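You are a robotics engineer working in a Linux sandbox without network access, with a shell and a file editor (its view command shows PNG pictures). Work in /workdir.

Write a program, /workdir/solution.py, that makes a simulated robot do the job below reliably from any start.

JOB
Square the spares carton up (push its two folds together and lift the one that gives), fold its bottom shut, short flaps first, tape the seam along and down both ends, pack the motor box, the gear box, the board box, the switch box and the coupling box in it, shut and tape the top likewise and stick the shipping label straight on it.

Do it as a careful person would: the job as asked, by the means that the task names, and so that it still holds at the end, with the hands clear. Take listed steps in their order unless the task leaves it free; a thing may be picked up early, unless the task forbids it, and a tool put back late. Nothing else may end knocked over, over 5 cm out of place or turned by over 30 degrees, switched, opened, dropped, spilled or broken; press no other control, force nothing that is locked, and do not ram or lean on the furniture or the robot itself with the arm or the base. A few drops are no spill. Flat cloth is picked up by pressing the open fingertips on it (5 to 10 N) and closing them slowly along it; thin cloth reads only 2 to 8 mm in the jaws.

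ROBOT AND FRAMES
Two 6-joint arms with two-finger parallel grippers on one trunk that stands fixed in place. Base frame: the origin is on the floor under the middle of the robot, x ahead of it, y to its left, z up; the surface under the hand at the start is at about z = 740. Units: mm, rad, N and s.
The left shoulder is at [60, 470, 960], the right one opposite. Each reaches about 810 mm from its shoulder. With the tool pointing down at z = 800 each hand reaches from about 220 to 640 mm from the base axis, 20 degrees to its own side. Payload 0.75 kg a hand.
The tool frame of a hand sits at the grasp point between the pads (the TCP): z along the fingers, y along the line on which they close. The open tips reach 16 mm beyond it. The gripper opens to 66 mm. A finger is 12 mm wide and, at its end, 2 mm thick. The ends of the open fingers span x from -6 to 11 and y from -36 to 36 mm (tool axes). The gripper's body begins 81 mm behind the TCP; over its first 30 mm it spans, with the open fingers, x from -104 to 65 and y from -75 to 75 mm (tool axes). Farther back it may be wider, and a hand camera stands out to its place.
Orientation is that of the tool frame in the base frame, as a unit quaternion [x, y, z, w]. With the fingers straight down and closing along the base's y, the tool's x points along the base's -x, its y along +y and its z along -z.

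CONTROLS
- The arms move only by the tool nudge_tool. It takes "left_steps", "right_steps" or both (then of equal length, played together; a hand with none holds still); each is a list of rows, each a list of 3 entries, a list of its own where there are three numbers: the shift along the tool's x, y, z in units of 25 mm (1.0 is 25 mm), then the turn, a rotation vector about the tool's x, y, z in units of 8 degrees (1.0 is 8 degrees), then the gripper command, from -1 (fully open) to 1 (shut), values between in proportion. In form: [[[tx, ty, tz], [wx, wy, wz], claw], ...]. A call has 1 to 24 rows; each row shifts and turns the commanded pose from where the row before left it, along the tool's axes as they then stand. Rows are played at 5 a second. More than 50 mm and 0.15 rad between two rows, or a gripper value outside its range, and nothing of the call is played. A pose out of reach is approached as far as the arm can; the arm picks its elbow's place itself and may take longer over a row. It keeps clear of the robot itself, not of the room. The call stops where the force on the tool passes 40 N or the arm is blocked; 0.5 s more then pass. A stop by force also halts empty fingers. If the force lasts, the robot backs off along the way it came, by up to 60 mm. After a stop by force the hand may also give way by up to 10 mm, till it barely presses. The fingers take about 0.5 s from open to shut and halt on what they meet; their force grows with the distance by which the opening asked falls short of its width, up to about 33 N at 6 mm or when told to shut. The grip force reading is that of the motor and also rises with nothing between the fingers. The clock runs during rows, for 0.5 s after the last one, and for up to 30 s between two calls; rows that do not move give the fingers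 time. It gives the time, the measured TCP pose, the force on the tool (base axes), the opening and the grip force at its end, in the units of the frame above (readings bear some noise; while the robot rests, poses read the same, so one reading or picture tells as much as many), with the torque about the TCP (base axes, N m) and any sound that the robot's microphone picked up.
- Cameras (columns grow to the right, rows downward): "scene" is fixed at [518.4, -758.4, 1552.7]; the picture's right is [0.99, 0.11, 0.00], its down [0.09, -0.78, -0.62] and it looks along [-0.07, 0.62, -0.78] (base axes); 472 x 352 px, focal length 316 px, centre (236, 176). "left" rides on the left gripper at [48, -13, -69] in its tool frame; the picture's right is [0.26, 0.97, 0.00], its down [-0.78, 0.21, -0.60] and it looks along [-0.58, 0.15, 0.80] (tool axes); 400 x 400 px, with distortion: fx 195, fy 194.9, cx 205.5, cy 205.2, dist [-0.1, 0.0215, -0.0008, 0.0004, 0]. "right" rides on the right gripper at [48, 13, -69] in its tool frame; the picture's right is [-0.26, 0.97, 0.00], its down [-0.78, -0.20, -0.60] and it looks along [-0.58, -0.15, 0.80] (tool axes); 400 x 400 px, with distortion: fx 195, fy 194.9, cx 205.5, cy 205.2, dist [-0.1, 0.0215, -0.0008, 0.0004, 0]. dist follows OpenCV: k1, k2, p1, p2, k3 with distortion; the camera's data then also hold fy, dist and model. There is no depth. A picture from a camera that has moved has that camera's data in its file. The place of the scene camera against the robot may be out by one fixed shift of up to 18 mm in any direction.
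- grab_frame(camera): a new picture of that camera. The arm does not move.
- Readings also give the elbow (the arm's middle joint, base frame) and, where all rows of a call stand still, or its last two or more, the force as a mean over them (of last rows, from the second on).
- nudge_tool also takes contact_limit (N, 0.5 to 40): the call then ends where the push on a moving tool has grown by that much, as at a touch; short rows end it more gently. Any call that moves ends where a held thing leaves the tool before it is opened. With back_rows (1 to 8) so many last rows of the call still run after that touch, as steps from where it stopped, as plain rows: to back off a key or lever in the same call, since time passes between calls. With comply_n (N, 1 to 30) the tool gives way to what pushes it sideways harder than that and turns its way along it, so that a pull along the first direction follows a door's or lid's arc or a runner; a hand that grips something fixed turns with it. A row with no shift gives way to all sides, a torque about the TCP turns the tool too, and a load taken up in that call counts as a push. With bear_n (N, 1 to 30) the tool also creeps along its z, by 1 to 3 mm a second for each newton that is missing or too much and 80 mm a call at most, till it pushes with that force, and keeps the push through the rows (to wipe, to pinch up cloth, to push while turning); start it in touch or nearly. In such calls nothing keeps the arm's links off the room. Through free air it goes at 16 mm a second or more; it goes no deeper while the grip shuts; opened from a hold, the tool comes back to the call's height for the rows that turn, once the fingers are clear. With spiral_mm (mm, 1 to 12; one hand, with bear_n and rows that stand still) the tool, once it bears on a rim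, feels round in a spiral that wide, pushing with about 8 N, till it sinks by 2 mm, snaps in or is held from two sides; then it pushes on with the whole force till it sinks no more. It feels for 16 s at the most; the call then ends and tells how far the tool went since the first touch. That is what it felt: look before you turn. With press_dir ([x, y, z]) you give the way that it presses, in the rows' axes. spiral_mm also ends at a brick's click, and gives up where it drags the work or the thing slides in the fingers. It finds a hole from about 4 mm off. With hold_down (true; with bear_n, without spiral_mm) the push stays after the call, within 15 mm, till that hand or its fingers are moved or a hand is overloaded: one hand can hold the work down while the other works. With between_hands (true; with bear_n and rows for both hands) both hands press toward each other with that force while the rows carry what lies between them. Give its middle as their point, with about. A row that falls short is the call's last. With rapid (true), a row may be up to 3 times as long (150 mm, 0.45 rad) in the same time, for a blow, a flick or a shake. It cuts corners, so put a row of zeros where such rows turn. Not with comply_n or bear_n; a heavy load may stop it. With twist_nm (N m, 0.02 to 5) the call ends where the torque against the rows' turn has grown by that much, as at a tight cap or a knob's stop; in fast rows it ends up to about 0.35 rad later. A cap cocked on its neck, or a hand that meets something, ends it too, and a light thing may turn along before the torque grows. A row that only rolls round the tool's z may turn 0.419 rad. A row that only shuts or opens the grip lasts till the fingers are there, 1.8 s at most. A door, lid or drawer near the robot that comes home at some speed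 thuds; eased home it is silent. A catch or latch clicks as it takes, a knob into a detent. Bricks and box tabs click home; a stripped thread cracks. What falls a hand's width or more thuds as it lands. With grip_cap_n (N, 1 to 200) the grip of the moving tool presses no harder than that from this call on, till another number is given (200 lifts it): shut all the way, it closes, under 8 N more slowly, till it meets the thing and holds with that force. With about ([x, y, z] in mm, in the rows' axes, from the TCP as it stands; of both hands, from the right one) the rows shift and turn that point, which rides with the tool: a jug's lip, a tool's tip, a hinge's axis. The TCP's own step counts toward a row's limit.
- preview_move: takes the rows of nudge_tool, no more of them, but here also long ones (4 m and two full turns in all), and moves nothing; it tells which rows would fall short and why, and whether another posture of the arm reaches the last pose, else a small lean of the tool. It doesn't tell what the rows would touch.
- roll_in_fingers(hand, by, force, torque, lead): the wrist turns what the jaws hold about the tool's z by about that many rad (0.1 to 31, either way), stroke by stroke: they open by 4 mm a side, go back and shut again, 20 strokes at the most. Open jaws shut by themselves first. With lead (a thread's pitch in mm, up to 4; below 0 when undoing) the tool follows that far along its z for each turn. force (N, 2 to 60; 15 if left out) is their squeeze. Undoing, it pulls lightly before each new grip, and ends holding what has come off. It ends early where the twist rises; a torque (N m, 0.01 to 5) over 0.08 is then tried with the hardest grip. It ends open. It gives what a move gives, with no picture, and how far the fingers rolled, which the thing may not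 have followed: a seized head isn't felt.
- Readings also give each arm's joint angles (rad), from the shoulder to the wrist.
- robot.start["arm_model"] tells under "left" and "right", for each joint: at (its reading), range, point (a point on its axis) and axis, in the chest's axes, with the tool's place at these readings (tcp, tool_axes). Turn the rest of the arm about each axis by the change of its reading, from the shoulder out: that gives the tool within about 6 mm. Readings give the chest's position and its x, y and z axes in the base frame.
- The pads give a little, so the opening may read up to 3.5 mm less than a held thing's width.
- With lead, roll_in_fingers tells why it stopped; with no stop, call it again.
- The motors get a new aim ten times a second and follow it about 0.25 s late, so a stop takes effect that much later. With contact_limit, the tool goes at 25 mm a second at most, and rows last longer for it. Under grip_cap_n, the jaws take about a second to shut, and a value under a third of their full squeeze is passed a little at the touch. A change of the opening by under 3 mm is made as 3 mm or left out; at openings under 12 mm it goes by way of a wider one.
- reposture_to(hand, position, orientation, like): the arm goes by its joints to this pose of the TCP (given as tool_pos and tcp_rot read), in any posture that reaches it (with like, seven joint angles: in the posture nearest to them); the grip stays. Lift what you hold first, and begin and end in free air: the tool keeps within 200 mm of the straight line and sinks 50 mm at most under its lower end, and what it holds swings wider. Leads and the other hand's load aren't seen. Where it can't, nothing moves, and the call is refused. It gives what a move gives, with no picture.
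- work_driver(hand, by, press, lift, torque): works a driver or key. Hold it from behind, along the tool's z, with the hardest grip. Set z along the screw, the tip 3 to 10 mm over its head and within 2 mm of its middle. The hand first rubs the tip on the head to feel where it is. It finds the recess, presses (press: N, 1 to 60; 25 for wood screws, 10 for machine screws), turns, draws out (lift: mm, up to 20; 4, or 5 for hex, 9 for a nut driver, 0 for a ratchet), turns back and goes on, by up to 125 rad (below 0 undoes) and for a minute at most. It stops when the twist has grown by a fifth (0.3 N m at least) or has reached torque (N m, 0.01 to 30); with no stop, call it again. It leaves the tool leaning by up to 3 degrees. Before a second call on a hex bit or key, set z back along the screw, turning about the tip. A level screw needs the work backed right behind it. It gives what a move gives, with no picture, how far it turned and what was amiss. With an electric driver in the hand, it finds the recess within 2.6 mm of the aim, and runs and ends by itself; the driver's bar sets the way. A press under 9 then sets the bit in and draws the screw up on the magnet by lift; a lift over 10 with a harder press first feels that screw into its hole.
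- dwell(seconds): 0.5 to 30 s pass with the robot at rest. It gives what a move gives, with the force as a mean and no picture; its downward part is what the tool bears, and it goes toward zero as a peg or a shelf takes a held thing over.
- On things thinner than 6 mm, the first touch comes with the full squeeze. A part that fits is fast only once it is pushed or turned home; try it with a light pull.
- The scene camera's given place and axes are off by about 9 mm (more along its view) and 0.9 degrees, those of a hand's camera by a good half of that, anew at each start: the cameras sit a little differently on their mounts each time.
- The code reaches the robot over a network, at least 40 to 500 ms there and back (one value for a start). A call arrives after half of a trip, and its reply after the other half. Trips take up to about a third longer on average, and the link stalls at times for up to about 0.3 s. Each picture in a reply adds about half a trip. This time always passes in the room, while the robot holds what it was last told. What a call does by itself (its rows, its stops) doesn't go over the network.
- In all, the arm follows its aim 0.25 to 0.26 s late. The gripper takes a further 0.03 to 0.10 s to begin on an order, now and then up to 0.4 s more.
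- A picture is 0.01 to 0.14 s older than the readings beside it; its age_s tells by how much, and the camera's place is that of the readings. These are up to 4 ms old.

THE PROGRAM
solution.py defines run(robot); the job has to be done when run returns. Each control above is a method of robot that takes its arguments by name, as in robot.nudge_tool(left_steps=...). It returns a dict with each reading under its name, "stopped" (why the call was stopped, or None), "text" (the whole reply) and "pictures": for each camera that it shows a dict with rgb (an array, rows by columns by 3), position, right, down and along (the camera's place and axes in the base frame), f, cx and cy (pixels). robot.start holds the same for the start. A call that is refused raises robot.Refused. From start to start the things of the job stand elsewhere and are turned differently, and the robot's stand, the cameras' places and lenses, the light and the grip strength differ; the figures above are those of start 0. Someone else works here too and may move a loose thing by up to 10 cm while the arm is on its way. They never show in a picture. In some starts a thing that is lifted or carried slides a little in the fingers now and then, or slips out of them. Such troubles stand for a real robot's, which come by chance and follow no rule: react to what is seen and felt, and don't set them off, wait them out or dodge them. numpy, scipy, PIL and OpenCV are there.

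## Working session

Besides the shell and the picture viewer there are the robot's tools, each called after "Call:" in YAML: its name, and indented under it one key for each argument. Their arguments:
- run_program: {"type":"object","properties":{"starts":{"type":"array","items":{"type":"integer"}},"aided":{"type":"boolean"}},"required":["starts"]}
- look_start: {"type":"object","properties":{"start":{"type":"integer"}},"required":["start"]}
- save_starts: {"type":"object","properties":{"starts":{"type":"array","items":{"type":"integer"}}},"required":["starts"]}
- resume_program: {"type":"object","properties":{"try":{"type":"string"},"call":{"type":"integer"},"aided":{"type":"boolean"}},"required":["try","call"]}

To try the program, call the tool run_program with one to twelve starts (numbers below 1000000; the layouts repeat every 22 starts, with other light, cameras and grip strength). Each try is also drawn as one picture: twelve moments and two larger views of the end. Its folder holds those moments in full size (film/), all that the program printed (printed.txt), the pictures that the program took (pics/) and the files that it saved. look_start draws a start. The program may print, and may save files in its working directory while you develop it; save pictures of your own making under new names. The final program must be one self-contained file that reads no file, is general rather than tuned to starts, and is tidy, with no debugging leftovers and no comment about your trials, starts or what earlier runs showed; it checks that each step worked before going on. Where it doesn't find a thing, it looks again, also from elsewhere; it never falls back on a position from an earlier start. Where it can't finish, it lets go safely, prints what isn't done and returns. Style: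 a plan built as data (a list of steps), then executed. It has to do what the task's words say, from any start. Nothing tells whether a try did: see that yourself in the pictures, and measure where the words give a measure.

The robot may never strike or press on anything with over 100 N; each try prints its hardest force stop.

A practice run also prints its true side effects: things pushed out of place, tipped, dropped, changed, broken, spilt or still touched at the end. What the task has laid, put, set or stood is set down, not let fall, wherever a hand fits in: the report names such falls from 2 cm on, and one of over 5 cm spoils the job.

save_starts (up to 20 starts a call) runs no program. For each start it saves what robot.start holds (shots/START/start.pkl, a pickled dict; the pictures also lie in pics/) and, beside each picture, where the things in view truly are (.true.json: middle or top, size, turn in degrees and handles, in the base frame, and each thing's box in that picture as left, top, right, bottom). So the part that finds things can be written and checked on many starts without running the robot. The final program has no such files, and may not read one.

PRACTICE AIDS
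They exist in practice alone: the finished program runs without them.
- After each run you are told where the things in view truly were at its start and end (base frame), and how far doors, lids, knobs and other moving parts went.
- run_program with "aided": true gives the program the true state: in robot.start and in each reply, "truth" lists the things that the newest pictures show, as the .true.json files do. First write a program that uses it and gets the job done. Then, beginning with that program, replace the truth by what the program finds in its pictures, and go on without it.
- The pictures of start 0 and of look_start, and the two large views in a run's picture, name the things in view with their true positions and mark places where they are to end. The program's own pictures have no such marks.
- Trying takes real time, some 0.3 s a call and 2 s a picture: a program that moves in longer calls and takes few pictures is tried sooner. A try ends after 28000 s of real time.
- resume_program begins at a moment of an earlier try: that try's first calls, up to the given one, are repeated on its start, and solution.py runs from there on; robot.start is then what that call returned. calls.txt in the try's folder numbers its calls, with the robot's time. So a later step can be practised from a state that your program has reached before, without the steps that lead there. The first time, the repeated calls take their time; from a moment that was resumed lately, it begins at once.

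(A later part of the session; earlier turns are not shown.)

Call:
run_program:
  starts: [4,10,12,13,14,15,16,17,18,19,20,21]
  aided: true

```text
start 4: the program ran to its end; ended at 290 s after 176 calls; force stops 0; side effects: none; picture: runs/104_start4/film.png
truly, at the start (base frame, mm): motor box middle [366.0, 66.0, 763.0], turned -66.0 degrees; spares carton inside top [379.0, -215.0, 828.0], turned -82.0 degrees; gear box middle [658.0, -119.0, 756.0], turned -44.0 degrees; board box middle [392.0, 218.0, 751.0], turned -75.0 degrees; switch box middle [505.0, 132.0, 753.0], turned 95.0 degrees; coupling box middle [521.0, -26.0, 755.0], turned -32.0 degrees; shipping label middle [674.0, 164.0, 815.0], turned -112.0 degrees; spares carton back bottom flap middle [353.0, -390.0, 752.0], turned to 0.0 degrees (shut 90.0, open 0.0); spares carton front bottom flap middle [330.0, -222.0, 742.0], turned to 0.0 degrees (shut 90.0, open 0.0); spares carton left bottom flap middle [329.0, -186.0, 749.0], turned to 0.0 degrees (shut 90.0, open 0.0); spares carton back wall middle [446.0, -378.0, 752.0], turned to 178.0 degrees (shut 90.0, open 0.0); spares carton left wall middle [418.0, -174.0, 749.0], turned to 2.0 degrees (shut 90.0, open 0.0); spares carton back top flap middle [539.0, -365.0, 752.0], turned to 0.0 degrees (shut 90.0, open 0.0); spares carton front top flap middle [516.0, -197.0, 742.0], turned to 0.0 degrees (shut 90.0, open 0.0); spares carton left top flap middle [508.0, -162.0, 749.0], turned to 0.0 degrees (shut 90.0, open 0.0)
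truly, at the end (base frame, mm): motor box middle [376.0, -746.0, 763.0], turned -40.0 degrees; spares carton inside top [379.0, -215.0, 828.0], turned -82.0 degrees; gear box middle [658.0, -119.0, 756.0], turned -44.0 degrees; board box middle [470.0, -825.0, 751.0], turned 140.0 degrees; switch box middle [498.0, -730.0, 753.0], turned -30.0 degrees; coupling box middle [379.0, -867.0, 755.0], turned 130.0 degrees; shipping label middle [674.0, 164.0, 815.0], turned -112.0 degrees; spares carton back bottom flap middle [353.0, -390.0, 752.0], turned to 0.0 degrees (shut 90.0, open 0.0); spares carton back wall middle [446.0, -378.0, 752.0], turned to 178.0 degrees (shut 90.0, open 0.0); spares carton back top flap middle [539.0, -365.0, 752.0], turned to 0.0 degrees (shut 90.0, open 0.0); red tape gun middle [524.0, -596.0, 769.0], turned 10.0 degrees; spares carton front bottom flap middle [330.0, -222.0, 742.0], turned to 0.0 degrees (shut 90.0, open 0.0); spares carton left bottom flap middle [329.0, -186.0, 749.0], turned to 0.0 degrees (shut 90.0, open 0.0)
truly, parts that move: spares carton back bottom flap turns from 90 (shut) to 0 (open) degrees: 0 at the start, 0 to 0 on the way, 0 at the end; spares carton front bottom flap turns from 90 (shut) to 0 (open) degrees: 0 at the start, 0 to 0 on the way, 0 at the end; spares carton left bottom flap turns from 90 (shut) to 0 (open) degrees: 0 at the start, 0 to 0 on the way, 0 at the end; spares carton back wall turns from 90 (shut) to 0 (open) degrees: 178 at the start, 178 to 178 on the way, 178 at the end; spares carton left wall turns from 90 (shut) to 0 (open) degrees: 2 at the start, 2 to 2 on the way, 2 at the end; spares carton back top flap turns from 90 (shut) to 0 (open) degrees: 0 at the start, 0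 to 0 on the way, 0 at the end; spares carton front top flap turns from 90 (shut) to 0 (open) degrees: 0 at the start, 0 to 0 on the way, 0 at the end; spares carton left top flap turns from 90 (shut) to 0 (open) degrees: 0 at the start, 0 to 0 on the way, 0 at the end
trouble in "clear the boxes off the work place": the fingers did not close on the coupling box
trouble in "clear the boxes off the work place": the coupling box has been moved
trouble in "clear the boxes off the work place": out of reach: gear box
trouble in "clear the boxes off the work place": out of reach: gear box
trouble in "clear the boxes off the work place": out of reach: gear box
trouble in "clear the boxes off the work place": out of reach: gear box
trouble in "clear the boxes off the work place": out of reach: gear box
trouble in "clear the boxes off the work place": out of reach: gear box
not done: clear the boxes off the work place; choose a site for the open tube; trial; square the carton and stand it up; spread the long flaps; fold the bottom

start 10: the program ran to its end; ended at 190 s after 97 calls; force stops 0; side effects: none; picture: runs/104_start10/film.png
truly, at the start (base frame, mm): motor box middle [339.0, -98.0, 763.0], turned -179.0 degrees; spares carton inside top [396.0, -348.0, 828.0], turned -88.0 degrees; gear box middle [313.0, 3.0, 756.0], turned -173.0 degrees; board box middle [432.0, 84.0, 751.0], turned -177.0 degrees; switch box middle [493.0, -148.0, 753.0], turned 160.0 degrees; coupling box middle [488.0, -22.0, 755.0], turned 150.0 degrees; shipping label middle [652.0, -105.0, 815.0], turned -96.0 degrees; spares carton back wall middle [447.0, -516.0, 752.0], turned to 178.0 degrees (shut 90.0, open 0.0); spares carton back bottom flap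 middle [353.0, -519.0, 752.0], turned to 0.0 degrees (shut 90.0, open 0.0); spares carton left wall middle [439.0, -311.0, 749.0], turned to 2.0 degrees (shut 90.0, open 0.0); spares carton front bottom flap middle [347.0, -350.0, 742.0], turned to 0.0 degrees (shut 90.0, open 0.0); spares carton left bottom flap middle [350.0, -314.0, 749.0], turned to 0.0 degrees (shut 90.0, open 0.0); spares carton back top flap middle [541.0, -513.0, 752.0], turned to 0.0 degrees (shut 90.0, open 0.0); spares carton front top flap middle [535.0, -343.0, 742.0], turned to 0.0 degrees (shut 90.0, open 0.0); spares carton left top flap middle [529.0, -308.0, 749.0], turned to 0.0 degrees (shut 90.0, open 0.0); leaflet middle [767.0, -541.0, 873.0], turned -91.0 degrees
truly, at the end (base frame, mm): motor box middle [339.0, -98.0, 763.0], turned -179.0 degrees; spares carton inside top [396.0, -348.0, 828.0], turned -88.0 degrees; gear box middle [313.0, 3.0, 756.0], turned -173.0 degrees; board box middle [432.0, 84.0, 751.0], turned -177.0 degrees; switch box middle [493.0, -148.0, 753.0], turned 160.0 degrees; coupling box middle [488.0, -22.0, 755.0], turned 150.0 degrees; shipping label middle [652.0, -105.0, 815.0], turned -96.0 degrees; spares carton back bottom flap middle [353.0, -519.0, 752.0], turned to 0.0 degrees (shut 90.0, open 0.0); spares carton back wall middle [447.0, -516.0, 752.0], turned to 178.0 degrees (shut 90.0, open 0.0); spares carton front bottom flap middle [347.0, -350.0, 742.0], turned to 0.0 degrees (shut 90.0, open 0.0); spares carton left bottom flap middle [350.0, -314.0, 749.0], turned to 0.0 degrees (shut 90.0, open 0.0); spares carton left wall middle [439.0, -311.0, 749.0], turned to 2.0 degrees (shut 90.0, open 0.0); spares carton back top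 flap middle [541.0, -513.0, 752.0], turned to 0.0 degrees (shut 90.0, open 0.0); spares carton front top flap middle [535.0, -343.0, 742.0], turned to 0.0 degrees (shut 90.0, open 0.0); spares carton left top flap middle [529.0, -308.0, 749.0], turned to 0.0 degrees (shut 90.0, open 0.0)
truly, parts that move: spares carton back wall turns from 90 (shut) to 0 (open) degrees: 178 at the start, 178 to 178 on the way, 178 at the end; spares carton back bottom flap turns from 90 (shut) to 0 (open) degrees: 0 at the start, 0 to 0 on the way, 0 at the end; spares carton left wall turns from 90 (shut) to 0 (open) degrees: 2 at the start, 2 to 2 on the way, 2 at the end; spares carton front bottom flap turns from 90 (shut) to 0 (open) degrees: 0 at the start, 0 to 0 on the way, 0 at the end; spares carton left bottom flap turns from 90 (shut) to 0 (open) degrees: 0 at the start, 0 to 0 on the way, 0 at the end; spares carton back top flap turns from 90 (shut) to 0 (open) degrees: 0 at the start, 0 to 0 on the way, 0 at the end; spares carton front top flap turns from 90 (shut) to 0 (open) degrees: 0 at the start, 0 to 0 on the way, 0 at the end; spares carton left top flap turns from 90 (shut) to 0 (open) degrees: 0 at the start, 0 to 0 on the way, 0 at the end
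trouble in "find the things on the table": not found: feeder
trouble in "find the things on the table": not found: feeder
trouble in "find the things on the table": not found: feeder
not done: find the things on the table; clear the boxes off the work place; choose a site for the open tube; trial; square the carton and stand it up; spread th

start 12: the program ran to its end; ended at 640 s after 363 calls; force stops 2, the hardest at 40 N; side effects: none; picture: runs/104_start12/film.png
truly, at the start (base frame, mm): spares carton middle [479.0, -377.0, 742.0], turned -70.0 degrees; motor box middle [422.0, 10.0, 763.0], turned 102.0 degrees; spares carton inside top [437.0, -392.0, 828.0], turned -70.0 degrees; gear box middle [318.0, -182.0, 756.0], turned 165.0 degrees; board box middle [559.0, -172.0, 751.0], turned -40.0 degrees; switch box middle [353.0, 148.0, 753.0], turned -114.0 degrees; coupling box middle [430.0, -146.0, 755.0], turned -5.0 degrees; shipping label middle [542.0, -45.0, 815.0], turned -78.0 degrees; label feeder middle [567.0, -40.0, 777.0], turned -78.0 degrees; spares carton left bottom flap middle [382.0, -375.0, 749.0], turned to 0.0 degrees (shut 90.0, open 0.0); spares carton front bottom flap middle [391.0, -409.0, 742.0], turned to 0.0 degrees (shut 90.0, open 0.0); spares carton left wall middle [467.0, -344.0, 749.0], turned to 2.0 degrees (shut 90.0, open 0.0); spares carton back bottom flap middle [450.0, -568.0, 752.0], turned to 0.0 degrees (shut 90.0, open 0.0); spares carton left top flap middle [551.0, -312.0, 749.0], turned to 0.0 degrees (shut 90.0, open 0.0); spares carton back wall middle [538.0, -536.0, 752.0], turned to 178.0 degrees (shut 90.0, open 0.0); spares carton front top flap middle [567.0,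 -344.0, 742.0], turned to 0.0 degrees (shut 90.0, open 0.0)
truly, at the end (base frame, mm): spares carton middle [346.0, -277.0, 876.0], turned -51.0 degrees; motor box middle [534.0, -875.0, 763.0], turned -40.0 degrees; spares carton inside top [413.0, -222.0, 921.0], turned -51.0 degrees; switch box middle [412.0, -1028.0, 753.0], turned 123.0 degrees; coupling box middle [427.0, -884.0, 755.0], turned -48.0 degrees; shipping label middle [542.0, -45.0, 815.0], turned -78.0 degrees; spares carton front bottom flap middle [342.0, -280.0, 970.0], turned to -6.8 degrees (shut 90.0, open 0.0); spares carton right bottom flap middle [467.0, -286.0, 912.0], turned to 105.3 degrees (shut 90.0, open 0.0); spares carton right wall middle [492.0, -319.0, 876.0], turned to 87.6 degrees (shut 90.0, open 0.0); spares carton back bottom flap middle [478.0, -178.0, 969.0], turned to 11.2 degrees (shut 90.0, open 0.0); spares carton left bottom flap middle [362.0, -162.0, 940.0], turned to 66.8 degrees (shut 90.0, open 0.0); spares carton front top flap middle [347.0, -276.0, 783.0], turned to 2.3 degrees (shut 90.0, open 0.0); spares carton right top flap middle [492.0, -319.0, 787.0], turned to -0.1 degrees (shut 90.0, open 0.0); spares carton back wall middle [484.0, -173.0, 876.0], turned to 92.4 degrees (shut 90.0, open 0.0); spares carton left wall middle [338.0, -130.0, 876.0], turned to 87.6 degrees (shut 90.0, open 0.0)
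truly, parts that move: spares carton left bottom flap turns from 90 (shut) to 0 (open) degrees: 0 at the start, 0 to 96.7 on the way, 66.8 at the end; spares carton front bottom flap turns from 90 (shut) to 0 (open) degrees: 0 at the start, -9 to 0.1 on the way, -6.8 at the end; spares carton left wall turns from 90 (shut) to 0 (open) degrees: 2 at the start, 2 to 106.1 on the way, 87.6 at the end; spares carton back bottom flap turns from 90 (shut) to 0 (open) degrees: 0 at the start, -13.9 to 38.9 on the way, 11.2 at the end; spares carton left top flap turns from 90 (shut) to 0 (open) degrees: 0 at the start, -1.5 to 1.6 on the way, -1.3 at the end; spares carton back wall turns from 90 (shut) to 0 (open) degrees: 178 at the start, 73.9 to 178 on the way, 92.4 at the end; spares carton front top flap turns from 90 (shut) to 0 (open) degrees: 0 at the start, -1.9 to 5.9 on the way, 2.3 at the end; spares carton back top flap turns from 90 (shut) to 0 (open) degrees: 0 at the start, -3.8 to 4.4 on the way, -0.6 at the end
trouble in "clear the boxes off the work place": the fingers did not close on the switch box
trouble in "clear the boxes off the work place": the switch box has been moved
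trouble in "fold the bottom shut": stopped in row 17 (left hand): the force on the tool passed its limit at 40 N (the readings are from after the stop
not done: fold the bottom shut; take the tape gun; tape the bottom; put the tape gun back; choose a site for packing; turn the carton over; spread the long flap

start 13: the program ran to its end; ended at 766 s after 412 calls; force stops 1, the hardest at 40 N; side effects: none; picture: runs/104_start13/film.png
truly, at the start (base frame, mm): motor box middle [311.0, -57.0, 763.0], turned -80.0 degrees; spares carton inside top [382.0, -269.0, 828.0], turned -86.0 degrees; gear box middle [350.0, 102.0, 756.0], turned 150.0 degrees; board box middle [392.0, -36.0, 751.0], turned 97.0 degrees; switch box middle [497.0, -91.0, 753.0], turned -25.0 degrees; coupling box middle [499.0, 162.0, 755.0], turned -72.0 degrees; shipping label middle [582.0, 36.0, 815.0], turned -86.0 degrees; spares carton back bottom flap middle [344.0, -442.0, 752.0], turned to 0.0 degrees (shut 90.0, open 0.0); spares carton back wall middle [437.0, -436.0, 752.0], turned to 178.0 degrees (shut 90.0, open 0.0); spares carton front bottom flap middle [332.0, -273.0, 742.0], turned to 0.0 degrees (shut 90.0, open 0.0); spares carton left bottom flap middle [334.0, -237.0, 749.0], turned to 0.0 degrees (shut 90.0, open 0.0); spares carton left wall middle [424.0, -231.0, 749.0], turned to 2.0 degrees (shut 90.0, open 0.0); spares carton back top flap middle [531.0, -430.0, 752.0], turned to 0.0 degrees (shut 90.0, open 0.0); spares carton front top flap middle [520.0, -260.0, 742.0], turned to 0.0 degrees (shut 90.0, open 0.0); spares carton left top flap middle [513.0, -226.0, 749.0], turned to 0.0 degrees (shut 90.0, open 0.0); red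 tape gun middle [424.0, -696.0, 769.0], turned 10.0 degrees
truly, at the end (base frame, mm): spares carton middle [362.0, -259.0, 876.0], turned -46.0 degrees; motor box middle [270.0, -838.0, 763.0], turned 120.0 degrees; spares carton inside top [424.0, -199.0, 921.0], turned -46.0 degrees; gear box middle [480.0, -825.0, 756.0], turned 141.0 degrees; board box middle [374.0, -842.0, 751.0], turned -50.0 degrees; switch box middle [267.0, -959.0, 753.0], turned -66.0 degrees; coupling box middle [361.0, -945.0, 755.0], turned -57.0 degrees; shipping label middle [582.0, 36.0, 815.0], turned -86.0 degrees; red tape gun middle [424.0, -696.0, 769.0], turned 10.0 degrees
truly, parts that move: spares carton back bottom flap turns from 90 (shut) to 0 (open) degrees: 0 at the start, -13 to 46 on the way, 30 at the end; spares carton back wall turns from 90 (shut) to 0 (open) degrees: 178 at the start, 49.8 to 178 on the way, 92.3 at the end; spares carton front bottom flap turns from 90 (shut) to 0 (open) degrees: 0 at the start, -8.7 to 0.1 on the way, -7.1 at the end; spares carton left bottom flap turns from 90 (shut) to 0 (open) degrees: 0 at the start, -4.5 to 97.1 on the way, 81.3 at the end; spares carton left wall turns from 90 (shut) to 0 (open) degrees: 2 at the start, 2 to 130.2 on the way, 87.7 at the end; spares carton back top flap turns from 90 (shut) to 0 (open) degrees: 0 at the start, -2 to 3.4 on the way, 0.2 at the end; spares carton front top flap turns from 90 (shut) to 0 (open) degrees: 0 at the start, -2.1 to 1.7 on the way, 0.5 at the end; spares carton left top flap turns from 90 (shut) to 0 (open) degrees: 0 at the start, 0 to 0.8 on the way, 0.8 at the end
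trouble in "clear the boxes off the work place": the fingers did not close on the motor box
trouble in "clear the boxes off the work place": the motor box was not where it had been
trouble in "fold the bottom shut": stopped in row 15 (left hand): the force on the tool passed its limit at 40 N (the readings are from after the stop
not done: fold the bottom shut; take the tape gun; tape the bottom; put the tape gun back; choose a site for packing; turn the carton over; spread the long flap

start 14: the program ran to its end; ended at 276 s after 158 calls; force stops 0; side effects: none; picture: runs/104_start14/film.png
truly, at the start (base frame, mm): spares carton middle [414.0, -289.0, 742.0], turned -78.0 degrees; motor box middle [402.0, 13.0, 763.0], turned -177.0 degrees; spares carton inside top [370.0, -298.0, 828.0], turned -78.0 degrees; gear box middle [377.0, 154.0, 756.0], turned 53.0 degrees; board box middle [502.0, -97.0, 751.0], turned 133.0 degrees; switch box middle [488.0, 154.0, 753.0], turned -109.0 degrees; coupling box middle [595.0, -192.0, 755.0], turned -19.0 degrees; shipping label middle [599.0, 60.0, 815.0], turned -103.0 degrees; spares carton left bottom flap middle [319.0, -273.0, 749.0], turned to 0.0 degrees (shut 90.0, open 0.0); spares carton front bottom flap middle [322.0, -308.0, 742.0], turned to 0.0 degrees (shut 90.0, open 0.0); spares carton left wall middle [407.0, -255.0, 749.0], turned to 2.0 degrees (shut 90.0, open 0.0); spares carton left top flap middle [495.0, -236.0, 749.0], turned to 0.0 degrees (shut 90.0, open 0.0); spares carton front top flap middle [506.0, -270.0, 742.0], turned to 0.0 degrees (shut 90.0, open 0.0); spares carton back bottom flap middle [357.0, -475.0, 752.0], turned to 0.0 degrees (shut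 90.0, open 0.0); spares carton back wall middle [449.0, -455.0, 752.0], turned to 178.0 degrees (shut 90.0, open 0.0); spares carton back top flap middle [541.0, -436.0, 752.0], turned to 0.0 degrees (shut 90.0, open 0.0)
truly, at the end (base frame, mm): spares carton middle [414.0, -289.0, 742.0], turned -78.0 degrees; motor box middle [360.0, -842.0, 763.0], turned 129.0 degrees; spares carton inside top [370.0, -298.0, 828.0], turned -78.0 degrees; gear box middle [361.0, -962.0, 756.0], turned -58.0 degrees; board box middle [598.0, -78.0, 751.0], turned 135.0 degrees; switch box middle [451.0, -934.0, 753.0], turned 130.0 degrees; coupling box middle [465.0, -828.0, 755.0], turned 138.0 degrees; shipping label middle [599.0, 60.0, 815.0], turned -103.0 degrees; spares carton back bottom flap middle [357.0, -475.0, 752.0], turned to 0.0 degrees (shut 90.0, open 0.0); spares carton back wall middle [449.0, -455.0, 752.0], turned to 178.0 degrees (shut 90.0, open 0.0); spares carton back top flap middle [541.0, -436.0, 752.0], turned to 0.0 degrees (shut 90.0, open 0.0); spares carton front bottom flap middle [322.0, -308.0, 742.0], turned to 0.0 degrees (shut 90.0, open 0.0); spares carton left bottom flap middle [319.0, -273.0, 749.0], turned to 0.0 degrees (shut 90.0, open 0.0); spares carton left wall middle [407.0, -255.0, 749.0], turned to 2.0 degrees (shut 90.0, open 0.0); spares carton front top flap middle [506.0, -270.0, 742.0], turned to 0.0 degrees (shut 90.0, open 0.0); spares carton left top flap middle [495.0, -236.0, 749.0], turned to 0.0 degrees (shut 90.0, open 0.0)
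truly, parts that move: spares carton left bottom flap turns from 90 (shut) to 0 (open) degrees: 0 at the start, 0 to 0 on the way, 0 at the end; spares carton front bottom flap turns from 90 (shut) to 0 (open) degrees: 0 at the start, 0 to 0 on the way, 0 at the end; spares carton left wall turns from 90 (shut) to 0 (open) degrees: 2 at the start, 2 to 2 on the way, 2 at the end; spares carton left top flap turns from 90 (shut) to 0 (open) degrees: 0 at the start, 0 to 0 on the way, 0 at the end; spares carton front top flap turns from 90 (shut) to 0 (open) degrees: 0 at the start, 0 to 0 on the way, 0 at the end; spares carton back bottom flap turns from 90 (shut) to 0 (open) degrees: 0 at the start, 0 to 0 on the way, 0 at the end; spares carton back wall turns from 90 (shut) to 0 (open) degrees: 178 at the start, 178 to 178 on the way, 178 at the end; spares carton back top flap turns from 90 (shut) to 0 (open) degrees: 0 at the start, 0 to 0 on the way, 0 at the end
trouble in "clear the boxes off the work place": the fingers did not close on the board box
trouble in "clear the boxes off the work place": the board box has been moved
trouble in "clear the boxes off the work place": out of reach: board box
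trouble in "clear the boxes off the work place": out of reach: board box
trouble in "clear the boxes off the work place": out of reach: board box
trouble in "clear the boxes off the work place": out of reach: board box
trouble in "clear the boxes off the work place": out of reach: board box
trouble in "clear the boxes off the work place": out of reach: board box
not done: clear the boxes off the work place; choose a site for the open tube; trial; square the carton and stand it up; spread the long flaps; fold the bottom

start 15: the program ran to its end; ended at 1473 s after 812 calls; force stops 1, the hardest at 56 N; side effects: none; picture: runs/104_start15/film.png
truly, at the start (base frame, mm): spares carton middle [361.0, -123.0, 742.0], turned -69.0 degrees; motor box middle [486.0, 218.0, 763.0], turned -83.0 degrees; spares carton inside top [320.0, -139.0, 828.0], turned -69.0 degrees; gear box middle [387.0, 188.0, 756.0], turned -2.0 degrees; board box middle [570.0, -48.0, 751.0], turned -55.0 degrees; switch box middle [480.0, 101.0, 753.0], turned 37.0 degrees; coupling box middle [348.0, 74.0, 755.0], turned -76.0 degrees; shipping label middle [608.0, 135.0, 815.0], turned -68.0 degrees; spares carton left bottom flap middle [265.0, -122.0, 749.0], turned to 0.0 degrees (shut 90.0, open 0.0); spares carton left wall middle [349.0, -90.0, 749.0], turned to 2.0 degrees (shut 90.0, open 0.0); spares carton front bottom flap middle [274.0, -157.0, 742.0], turned to 0.0 degrees (shut 90.0, open 0.0); spares carton left top flap middle [433.0, -58.0, 749.0], turned to 0.0 degrees (shut 90.0, open 0.0); spares carton front top flap middle [449.0, -90.0, 742.0], turned to 0.0 degrees (shut 90.0, open 0.0); spares carton back wall middle [422.0,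 -282.0, 752.0], turned to 178.0 degrees (shut 90.0, open 0.0); spares carton back bottom flap middle [334.0, -315.0, 752.0], turned to 0.0 degrees (shut 90.0, open 0.0); spares carton back top flap middle [510.0, -248.0, 752.0], turned to 0.0 degrees (shut 90.0, open 0.0)
truly, at the end (base frame, mm): spares carton middle [497.0, -187.0, 792.0], turned -61.0 degrees; shipping label middle [382.0, -250.0, 845.0], turned -150.0 degrees; spares carton right top flap middle [459.0, -301.0, 839.0], turned to 89.8 degrees (shut 90.0, open 0.0); spares carton back top flap middle [386.0, -255.0, 843.0], turned to 90.1 degrees (shut 90.0, open 0.0); spares carton right wall middle [481.0, -338.0, 792.0], turned to 88.0 degrees (shut 90.0, open 0.0); spares carton back wall middle [348.0, -276.0, 792.0], turned to 92.0 degrees (shut 90.0, open 0.0); spares carton front top flap middle [459.0, -208.0, 843.0], turned to 90.0 degrees (shut 90.0, open 0.0); red tape gun middle [468.0, -596.0, 769.0], turned 9.0 degrees; spares carton left top flap middle [386.0, -162.0, 839.0], turned to 89.8 degrees (shut 90.0, open 0.0); spares carton left wall middle [363.0, -125.0, 792.0], turned to 88.0 degrees (shut 90.0, open 0.0)
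truly, parts that move: spares carton left bottom flap turns from 90 (shut) to 0 (open) degrees: 0 at the start, -2 to 105.8 on the way, 89.7 at the end; spares carton left wall turns from 90 (shut) to 0 (open) degrees: 2 at the start, 2 to 128.6 on the way, 88 at the end; spares carton front bottom flap turns from 90 (shut) to 0 (open) degrees: 0 at the start, -8.2 to 90.3 on the way, 90 at the end; spares carton left top flap turns from 90 (shut) to 0 (open) degrees: 0 at the start, -1.4 to 95.7 on the way, 89.8 at the end; spares carton front top flap turns from 90 (shut) to 0 (open) degrees: 0 at the start, -7.9 to 90.3 on the way, 90 at the end; spares carton back wall turns from 90 (shut) to 0 (open) degrees: 178 at the start, 51.4 to 178 on the way, 92 at the end; spares carton back bottom flap turns from 90 (shut) to 0 (open) degrees: 0 at the start, -8.4 to 90.3 on the way, 90 at the end; spares carton back top flap turns from 90 (shut) to 0 (open) degrees: 0 at the start, -7.4 to 90.3 on the way, 90.1 at the end
trouble in "clear the boxes off the work place": stopped in row 4 (left hand): the force on the tool passed its limit at 56 N (the readings are from a
trouble in "clear the boxes off the work place": the motor box has been moved
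done

start 16: the program ran to its end; ended at 272 s after 161 calls; force stops 0; side effects: none; picture: runs/104_start16/film.png
truly, at the start (base frame, mm): motor box middle [425.0, 81.0, 763.0], turned 68.0 degrees; spares carton inside top [458.0, -168.0, 828.0], turned -89.0 degrees; gear box middle [441.0, 279.0, 756.0], turned -73.0 degrees; board box middle [565.0, 140.0, 751.0], turned -166.0 degrees; switch box middle [673.0, -172.0, 753.0], turned 74.0 degrees; coupling box middle [540.0, 42.0, 755.0], turned -25.0 degrees; shipping label middle [696.0, 148.0, 815.0], turned -91.0 degrees; spares carton front bottom flap middle [409.0, -169.0, 742.0], turned to 0.0 degrees (shut 90.0, open 0.0); spares carton left bottom flap middle [413.0, -134.0, 749.0], turned to 0.0 degrees (shut 90.0, open 0.0); spares carton back bottom flap middle [412.0, -339.0, 752.0], turned to 0.0 degrees (shut 90.0, open 0.0); spares carton left wall middle [502.0, -133.0, 749.0], turned to 2.0 degrees (shut 90.0, open 0.0); spares carton back wall middle [506.0, -338.0, 752.0], turned to 178.0 degrees (shut 90.0, open 0.0); spares carton left top flap middle [592.0, -131.0, 749.0], turned to 0.0 degrees (shut 90.0, open 0.0); spares carton front top flap middle [597.0, -166.0, 742.0], turned to 0.0 degrees (shut 90.0, open 0.0); spares carton back top flap middle [599.0, -336.0, 752.0], turned to 0.0 degrees (shut 90.0, open 0.0)
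truly, at the end (base frame, mm): motor box middle [480.0, -745.0, 763.0], turned 149.0 degrees; spares carton inside top [458.0, -168.0, 828.0], turned -89.0 degrees; gear box middle [534.0, -803.0, 774.0], turned 145.0 degrees; board box middle [539.0, -690.0, 751.0], turned -24.0 degrees; switch box middle [673.0, -172.0, 753.0], turned 74.0 degrees; coupling box middle [419.0, -798.0, 755.0], turned 138.0 degrees; shipping label middle [696.0, 148.0, 815.0], turned -91.0 degrees; spares carton back bottom flap middle [412.0, -339.0, 752.0], turned to 0.0 degrees (shut 90.0, open 0.0); spares carton back wall middle [506.0, -338.0, 752.0], turned to 178.0 degrees (shut 90.0, open 0.0); red tape gun middle [574.0, -546.0, 769.0], turned 10.0 degrees; spares carton back top flap middle [599.0, -336.0, 752.0], turned to 0.0 degrees (shut 90.0, open 0.0)
truly, parts that move: spares carton front bottom flap turns from 90 (shut) to 0 (open) degrees: 0 at the start, 0 to 0 on the way, 0 at the end; spares carton left bottom flap turns from 90 (shut) to 0 (open) degrees: 0 at the start, 0 to 0 on the way, 0 at the end; spares carton back bottom flap turns from 90 (shut) to 0 (open) degrees: 0 at the start, 0 to 0 on the way, 0 at the end; spares carton left wall turns from 90 (shut) to 0 (open) degrees: 2 at the start, 2 to 2 on the way, 2 at the end; spares carton back wall turns from 90 (shut) to 0 (open) degrees: 178 at the start, 178 to 178 on the way, 178 at the end; spares carton left top flap turns from 90 (shut) to 0 (open) degrees: 0 at the start, 0 to 0 on the way, 0 at the end; spares carton front top flap turns from 90 (shut) to 0 (open) degrees: 0 at the start, 0 to 0 on the way, 0 at the end; spares carton back top flap turns from 90 (shut) to 0 (open) degrees: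 0 at the start, 0 to 0 on the way, 0 at the end
trouble in "clear the boxes off the work place": out of reach: switch box
trouble in "clear the boxes off the work place": out of reach: switch box
trouble in "clear the boxes off the work place": out of reach: switch box
trouble in "clear the boxes off the work place": out of reach: switch box
trouble in "clear the boxes off the work place": out of reach: switch box
trouble in "clear the boxes off the work place": out of reach: switch box
not done: clear the boxes off the work place; choose a site for the open tube; trial; square the carton and stand it up; spread the long flaps; fold the bottom

start 17: the program ran to its end; ended at 1451 s after 811 calls; force stops 0; side effects: none; picture: runs/104_start17/film.png
truly, at the start (base frame, mm): spares carton middle [452.0, -308.0, 742.0], turned -72.0 degrees; motor box middle [441.0, 12.0, 763.0], turned -39.0 degrees; spares carton inside top [410.0, -321.0, 828.0], turned -72.0 degrees; gear box middle [382.0, 175.0, 756.0], turned -74.0 degrees; board box middle [436.0, -109.0, 751.0], turned 10.0 degrees; switch box middle [555.0, 86.0, 753.0], turned -87.0 degrees; coupling box middle [481.0, 112.0, 755.0], turned -129.0 degrees; shipping label middle [647.0, -68.0, 815.0], turned -80.0 degrees; spares carton left bottom flap middle [356.0, -302.0, 749.0], turned to 0.0 degrees (shut 90.0, open 0.0); spares carton front bottom flap middle [363.0, -336.0, 742.0], turned to 0.0 degrees (shut 90.0, open 0.0); spares carton back bottom flap middle [415.0, -498.0, 752.0], turned to 0.0 degrees (shut 90.0, open 0.0); spares carton left wall middle [441.0, -274.0, 749.0], turned to 2.0 degrees (shut 90.0, open 0.0); spares carton back wall middle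 [504.0, -469.0, 752.0], turned to 178.0 degrees (shut 90.0, open 0.0); spares carton right bottom flap middle [429.0, -530.0, 745.0], turned to -0.0 degrees (shut 90.0, open 0.0); spares carton right wall middle [515.0, -503.0, 745.0], turned to 2.0 degrees (shut 90.0, open 0.0); spares carton left top flap middle [527.0, -247.0, 749.0], turned to 0.0 degrees (shut 90.0, open 0.0)
truly, at the end (base frame, mm): spares carton middle [523.0, -153.0, 792.0], turned -56.0 degrees; shipping label middle [411.0, -210.0, 845.0], turned 34.0 degrees; red tape gun middle [513.0, -699.0, 769.0], turned 12.0 degrees
truly, parts that move: spares carton left bottom flap turns from 90 (shut) to 0 (open) degrees: 0 at the start, -1.5 to 103.9 on the way, 89.7 at the end; spares carton front bottom flap turns from 90 (shut) to 0 (open) degrees: 0 at the start, -7.9 to 90.3 on the way, 90 at the end; spares carton back bottom flap turns from 90 (shut) to 0 (open) degrees: 0 at the start, -7.5 to 90.3 on the way, 90 at the end; spares carton left wall turns from 90 (shut) to 0 (open) degrees: 2 at the start, 2 to 129.5 on the way, 88.7 at the end; spares carton back wall turns from 90 (shut) to 0 (open) degrees: 178 at the start, 50.5 to 178 on the way, 91.3 at the end; spares carton right bottom flap turns from 90 (shut) to 0 (open) degrees: -0 at the start, -1.4 to 113.6 on the way, 89.7 at the end; spares carton right wall turns from 90 (shut) to 0 (open) degrees: 2 at the start, 2 to 129.5 on the way, 88.7 at the end; spares carton left top flap turns from 90 (shut) to 0 (open) degrees: 0 at the start, -1.1 to 98 on the way, 89.9 at the end
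done

start 18: the program ran to its end; ended at 553 s after 344 calls; force stops 0; side effects: none; picture: runs/104_start18/film.png
truly, at the start (base frame, mm): spares carton middle [447.0, -268.0, 742.0], turned -82.0 degrees; motor box middle [359.0, -68.0, 763.0], turned 150.0 degrees; spares carton inside top [403.0, -274.0, 828.0], turned -82.0 degrees; gear box middle [386.0, 91.0, 756.0], turned 23.0 degrees; board box middle [590.0, -49.0, 751.0], turned 86.0 degrees; switch box middle [661.0, -188.0, 753.0], turned 53.0 degrees; coupling box middle [491.0, 114.0, 755.0], turned 95.0 degrees; shipping label middle [596.0, 127.0, 815.0], turned -90.0 degrees; spares carton left bottom flap middle [353.0, -245.0, 749.0], turned to 0.0 degrees (shut 90.0, open 0.0); spares carton front bottom flap middle [354.0, -281.0, 742.0], turned to 0.0 degrees (shut 90.0, open 0.0); spares carton left wall middle [443.0, -233.0, 749.0], turned to 2.0 degrees (shut 90.0, open 0.0); spares carton left top flap middle [532.0, -221.0, 749.0], turned to 0.0 degrees (shut 90.0, open 0.0); spares carton back bottom flap middle [378.0, -449.0, 752.0], turned to 0.0 degrees (shut 90.0, open 0.0); spares carton front top flap middle [540.0, -255.0, 742.0], turned to 0.0 degrees (shut 90.0, open 0.0); spares carton back wall middle [471.0, -436.0, 752.0], turned to 178.0 degrees (shut 90.0, open 0.0); spares carton back top flap middle [564.0, -423.0, 752.0], turned to 0.0 degrees (shut 90.0, open 0.0)
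truly, at the end (base frame, mm): spares carton middle [367.0, -237.0, 876.0], turned -45.0 degrees; motor box middle [367.0, -851.0, 763.0], turned 128.0 degrees; spares carton inside top [428.0, -176.0, 921.0], turned -45.0 degrees; gear box middle [471.0, -837.0, 756.0], turned -42.0 degrees; board box middle [488.0, -940.0, 751.0], turned -48.0 degrees; switch box middle [366.0, -988.0, 753.0], turned -60.0 degrees; coupling box middle [558.0, -879.0, 755.0], turned 141.0 degrees; shipping label middle [596.0, 127.0, 815.0], turned -90.0 degrees; spares carton front bottom flap middle [363.0, -241.0, 970.0], turned to -6.0 degrees (shut 90.0, open 0.0); spares carton right bottom flap middle [488.0, -234.0, 916.0], turned to 99.7 degrees (shut 90.0, open 0.0); spares carton right wall middle [516.0, -265.0, 876.0], turned to 87.7 degrees (shut 90.0, open 0.0); spares carton left bottom flap middle [371.0, -121.0, 940.0], turned to 66.7 degrees (shut 90.0, open 0.0); spares carton back bottom flap middle [488.0, -126.0, 970.0], turned to 11.1 degrees (shut 90.0, open 0.0); spares carton front top flap middle [367.0, -237.0, 783.0], turned to 1.5 degrees (shut 90.0, open 0.0); spares carton right top flap middle [516.0, -265.0, 787.0], turned to -0.0 degrees (shut 90.0, open 0.0); spares carton back wall middle [494.0, -120.0, 876.0], turned to 92.3 degrees (shut 90.0, open 0.0)
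truly, parts that move: spares carton left bottom flap turns from 90 (shut) to 0 (open) degrees: 0 at the start, -2.5 to 96.4 on the way, 66.7 at the end; spares carton front bottom flap turns from 90 (shut) to 0 (open) degrees: 0 at the start, -8.8 to 0.1 on the way, -6 at the end; spares carton left wall turns from 90 (shut) to 0 (open) degrees: 2 at the start, 2 to 129.2 on the way, 87.7 at the end; spares carton left top flap turns from 90 (shut) to 0 (open) degrees: 0 at the start, -1.2 to 0 on the way, -1.1 at the end; spares carton back bottom flap turns from 90 (shut) to 0 (open) degrees: 0 at the start, -12.9 to 42 on the way, 11.1 at the end; spares carton front top flap turns from 90 (shut) to 0 (open) degrees: 0 at the start, -0.8 to 2 on the way, 1.5 at the end; spares carton back wall turns from 90 (shut) to 0 (open) degrees: 178 at the start, 50.8 to 178 on the way, 92.3 at the end; spares carton back top flap turns from 90 (shut) to 0 (open) degrees: 0 at the start, -4.6 to 4.3 on the way, -1.1 at the end
trouble in "clear the boxes off the work place": the fingers did not close on the gear box
trouble in "clear the boxes off the work place": the gear box has been moved
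trouble in "fold the bottom shut": stopped in row 23 (left hand): the held thing left the tool; the commanded pose is now the measured one
not done: fold the bottom shut; take the tape gun; tape the bottom; put the tape gun back; choose a site for packing; turn the carton over; spread the long flap

start 19: the program ran to its end; ended at 235 s after 143 calls; force stops 0; side effects: none; picture: runs/104_start19/film.png
truly, at the start (base frame, mm): spares carton middle [345.0, -236.0, 742.0], turned -78.0 degrees; motor box middle [358.0, -41.0, 763.0], turned -172.0 degrees; spares carton inside top [301.0, -246.0, 828.0], turned -78.0 degrees; gear box middle [357.0, 41.0, 756.0], turned 163.0 degrees; board box middle [602.0, -54.0, 751.0], turned -10.0 degrees; switch box middle [373.0, 163.0, 753.0], turned 165.0 degrees; coupling box middle [475.0, 55.0, 755.0], turned 8.0 degrees; shipping label middle [590.0, 90.0, 815.0], turned -74.0 degrees; spares carton back wall middle [380.0, -403.0, 752.0], turned to 178.0 degrees (shut 90.0, open 0.0); spares carton left wall middle [338.0, -202.0, 749.0], turned to 2.0 degrees (shut 90.0, open 0.0); spares carton front bottom flap middle [253.0, -256.0, 742.0], turned to 0.0 degrees (shut 90.0, open 0.0); spares carton back bottom flap middle [289.0, -422.0, 752.0], turned to 0.0 degrees (shut 90.0, open 0.0); spares carton left bottom flap middle [250.0, -221.0, 749.0], turned to 0.0 degrees (shut 90.0, open 0.0); spares carton right wall middle [388.0, -437.0, 745.0], turned to 2.0 degrees (shut 90.0, open 0.0); spares carton front top flap middle [437.0, -217.0, 742.0], turned to 0.0 degrees (shut 90.0, open 0.0); spares carton right bottom flap middle [300.0, -456.0, 745.0], turned to -0.0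 degrees (shut 90.0, open 0.0)
truly, at the end (base frame, mm): spares carton inside top [301.0, -246.0, 828.0], turned -78.0 degrees; gear box middle [420.0, -788.0, 756.0], turned -41.0 degrees; board box middle [602.0, -54.0, 751.0], turned -10.0 degrees; switch box middle [451.0, -895.0, 753.0], turned 133.0 degrees; shipping label middle [590.0, 90.0, 815.0], turned -74.0 degrees; spares carton back wall middle [380.0, -403.0, 752.0], turned to 178.0 degrees (shut 90.0, open 0.0); spares carton right wall middle [388.0, -437.0, 745.0], turned to 2.0 degrees (shut 90.0, open 0.0); spares carton back bottom flap middle [289.0, -422.0, 752.0], turned to 0.0 degrees (shut 90.0, open 0.0); spares carton right bottom flap middle [300.0, -456.0, 745.0], turned to -0.0 degrees (shut 90.0, open 0.0); spares carton back top flap middle [472.0, -383.0, 752.0], turned to 0.0 degrees (shut 90.0, open 0.0); spares carton right top flap middle [476.0, -418.0, 745.0], turned to -0.0 degrees (shut 90.0, open 0.0); red tape gun middle [474.0, -646.0, 769.0], turned 10.0 degrees; spares carton front bottom flap middle [253.0, -256.0, 742.0], turned to 0.0 degrees (shut 90.0, open 0.0); spares carton left wall middle [338.0, -202.0, 749.0], turned to 2.0 degrees (shut 90.0, open 0.0); spares carton front top flap middle [437.0, -217.0, 742.0], turned to 0.0 degrees (shut 90.0, open 0.0); spares carton left bottom flap middle [250.0, -221.0, 749.0], turned to 0.0 degrees (shut 90.0, open 0.0)
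truly, parts that move: spares carton back wall turns from 90 (shut) to 0 (open) degrees: 178 at the start, 178 to 178 on the way, 178 at the end; spares carton left wall turns from 90 (shut) to 0 (open) degrees: 2 at the start, 2 to 2 on the way, 2 at the end; spares carton front bottom flap turns from 90 (shut) to 0 (open) degrees: 0 at the start, 0 to 0 on the way, 0 at the end; spares carton back bottom flap turns from 90 (shut) to 0 (open) degrees: 0 at the start, 0 to 0 on the way, 0 at the end; spares carton left bottom flap turns from 90 (shut) to 0 (open) degrees: 0 at the start, 0 to 0 on the way, 0 at the end; spares carton right wall turns from 90 (shut) to 0 (open) degrees: 2 at the start, 2 to 2 on the way, 2 at the end; spares carton front top flap turns from 90 (shut) to 0 (open) degrees: 0 at the start, 0 to 0 on the way, 0 at the end; spares carton right bottom flap turns from 90 (shut) to 0 (open) degrees: -0 at the start, -0 to -0 on the way, -0 at the end
trouble in "clear the boxes off the work place": out of reach: board box
trouble in "clear the boxes off the work place": out of reach: board box
trouble in "clear the boxes off the work place": out of reach: board box
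trouble in "clear the boxes off the work place": out of reach: board box
trouble in "clear the boxes off the work place": out of reach: board box
trouble in "clear the boxes off the work place": out of reach: board box
not done: clear the boxes off the work place; choose a site for the open tube; trial; square the carton and stand it up; spread the long flaps; fold the bottom

start 20: the program ran to its end; ended at 600 s after 373 calls; force stops 1, the hardest at 40 N; side effects: none; picture: runs/104_start20/film.png
truly, at the start (base frame, mm): spares carton middle [383.0, -243.0, 742.0], turned -78.0 degrees; motor box middle [513.0, 111.0, 763.0], turned 101.0 degrees; spares carton inside top [339.0, -253.0, 828.0], turned -78.0 degrees; gear box middle [384.0, 185.0, 756.0], turned 132.0 degrees; board box middle [400.0, -26.0, 751.0], turned 163.0 degrees; switch box middle [509.0, -17.0, 753.0], turned 74.0 degrees; coupling box middle [586.0, -76.0, 755.0], turned -75.0 degrees; shipping label middle [646.0, 80.0, 815.0], turned -104.0 degrees; spares carton left wall middle [375.0, -209.0, 749.0], turned to 2.0 degrees (shut 90.0, open 0.0); spares carton left bottom flap middle [287.0, -228.0, 749.0], turned to 0.0 degrees (shut 90.0, open 0.0); spares carton front bottom flap middle [291.0, -263.0, 742.0], turned to 0.0 degrees (shut 90.0, open 0.0); spares carton left top flap middle [463.0, -190.0, 749.0], turned to 0.0 degrees (shut 90.0, open 0.0); spares carton front top flap middle [474.0, -223.0, 742.0], turned to 0.0 degrees (shut 90.0, open 0.0); spares carton back wall middle [419.0, -409.0, 752.0], turned to 178.0 degrees (shut 90.0, open 0.0); spares carton back bottom flap middle [327.0, -429.0, 752.0], turned to 0.0 degrees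 (shut 90.0, open 0.0); spares carton back top flap middle [511.0, -389.0, 752.0], turned to 0.0 degrees (shut 90.0, open 0.0)
truly, at the end (base frame, mm): spares carton middle [369.0, -250.0, 876.0], turned -45.0 degrees; motor box middle [422.0, -898.0, 763.0], turned -50.0 degrees; spares carton inside top [430.0, -189.0, 921.0], turned -45.0 degrees; gear box middle [314.0, -896.0, 756.0], turned 121.0 degrees; board box middle [418.0, -775.0, 751.0], turned 140.0 degrees; switch box middle [311.0, -786.0, 753.0], turned 129.0 degrees; coupling box middle [538.0, -774.0, 755.0], turned -32.0 degrees; shipping label middle [646.0, 80.0, 815.0], turned -104.0 degrees
truly, parts that move: spares carton left wall turns from 90 (shut) to 0 (open) degrees: 2 at the start, 2 to 129.3 on the way, 87.7 at the end; spares carton left bottom flap turns from 90 (shut) to 0 (open) degrees: 0 at the start, -0.7 to 98 on the way, 80.8 at the end; spares carton front bottom flap turns from 90 (shut) to 0 (open) degrees: 0 at the start, -8.8 to 0.1 on the way, -6.4 at the end; spares carton left top flap turns from 90 (shut) to 0 (open) degrees: 0 at the start, -1.1 to 0 on the way, -1 at the end; spares carton front top flap turns from 90 (shut) to 0 (open) degrees: 0 at the start, -1.7 to 2 on the way, 0.4 at the end; spares carton back wall turns from 90 (shut) to 0 (open) degrees: 178 at the start, 50.7 to 178 on the way, 92.3 at the end; spares carton back bottom flap turns from 90 (shut) to 0 (open) degrees: 0 at the start, -9.2 to 47.9 on the way, 28.4 at the end; spares carton back top flap turns from 90 (shut) to 0 (open) degrees: 0 at the start, -1 to 3.5 on the way, 1.1 at the end
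trouble in "clear the boxes off the work place": the fingers did not close on the board box
trouble in "clear the boxes off the work place": the board box has been moved
trouble in "fold the bottom shut": stopped in row 15 (left hand): the force on the tool passed its limit at 40 N (the readings are from after the stop
not done: fold the bottom shut; take the tape gun; tape the bottom; put the tape gun back; choose a site for packing; turn the carton over; spread the long flap

start 21: the program ran to its end; ended at 541 s after 315 calls; force stops 1, the hardest at 40 N; side effects: none; picture: runs/104_start21/film.png
truly, at the start (base frame, mm): spares carton middle [520.0, -334.0, 742.0], turned -109.0 degrees; motor box middle [305.0, -135.0, 763.0], turned -134.0 degrees; spares carton inside top [478.0, -319.0, 828.0], turned -109.0 degrees; gear box middle [332.0, 9.0, 756.0], turned -134.0 degrees; board box middle [401.0, -93.0, 751.0], turned -84.0 degrees; switch box middle [521.0, -59.0, 753.0], turned 125.0 degrees; coupling box middle [456.0, 71.0, 755.0], turned -150.0 degrees; shipping label middle [637.0, -69.0, 815.0], turned -73.0 degrees; spares carton back bottom flap middle [376.0, -464.0, 752.0], turned to 0.0 degrees (shut 90.0, open 0.0); spares carton front bottom flap middle [431.0, -303.0, 742.0], turned to 0.0 degrees (shut 90.0, open 0.0); spares carton left bottom flap middle [446.0, -272.0, 749.0], turned to 0.0 degrees (shut 90.0, open 0.0); spares carton back wall middle [465.0, -495.0, 752.0], turned to 178.0 degrees (shut 90.0, open 0.0); spares carton left wall middle [531.0, -301.0, 749.0], turned to 2.0 degrees (shut 90.0, open 0.0); spares carton right wall middle [454.0, -528.0, 745.0], turned to 2.0 degrees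 (shut 90.0, open 0.0); label feeder middle [661.0, -61.0, 777.0], turned -73.0 degrees; spares carton back top flap middle [554.0, -525.0, 752.0], turned to 0.0 degrees (shut 90.0, open 0.0)
truly, at the end (base frame, mm): spares carton middle [373.0, -238.0, 876.0], turned -45.0 degrees; motor box middle [319.0, -902.0, 763.0], turned 121.0 degrees; spares carton inside top [434.0, -177.0, 921.0], turned -45.0 degrees; gear box middle [317.0, -1015.0, 756.0], turned 116.0 degrees; board box middle [421.0, -885.0, 751.0], turned 132.0 degrees; switch box middle [406.0, -986.0, 753.0], turned 124.0 degrees; coupling box middle [527.0, -912.0, 755.0], turned 137.0 degrees; shipping label middle [637.0, -69.0, 815.0], turned -73.0 degrees; red tape gun middle [474.0, -746.0, 769.0], turned 10.0 degrees
truly, parts that move: spares carton back bottom flap turns from 90 (shut) to 0 (open) degrees: 0 at the start, -8.6 to 46.4 on the way, 26.3 at the end; spares carton front bottom flap turns from 90 (shut) to 0 (open) degrees: 0 at the start, -7.5 to 0.8 on the way, -6.7 at the end; spares carton left bottom flap turns from 90 (shut) to 0 (open) degrees: 0 at the start, 0 to 101.2 on the way, 79.9 at the end; spares carton back wall turns from 90 (shut) to 0 (open) degrees: 178 at the start, 49.6 to 178 on the way, 92.4 at the end; spares carton left wall turns from 90 (shut) to 0 (open) degrees: 2 at the start, 2 to 130.4 on the way, 87.6 at the end; spares carton right wall turns from 90 (shut) to 0 (open) degrees: 2 at the start, 2 to 130.4 on the way, 87.6 at the end; spares carton back top flap turns from 90 (shut) to 0 (open) degrees: 0 at the start, -1.3 to 5.8 on the way, 1.3 at the end; spares carton front top flap turns from 90 (shut) to 0 (open) degrees: 0 at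 the start, -3.8 to 1.8 on the way, 0.4 at the end
trouble in "clear the boxes off the work place": the switch box has been moved
trouble in "clear the boxes off the work place": the switch box has been moved
trouble in "clear the boxes off the work place": the switch box has been moved
trouble in "fold the bottom shut": stopped in row 16 (left hand): the force on the tool passed its limit at 40 N (the readings are from after the stop
not done: fold the bottom shut; take the tape gun; tape the bottom; put the tape gun back; choose a site for packing; turn the carton over; spread the long flap
```

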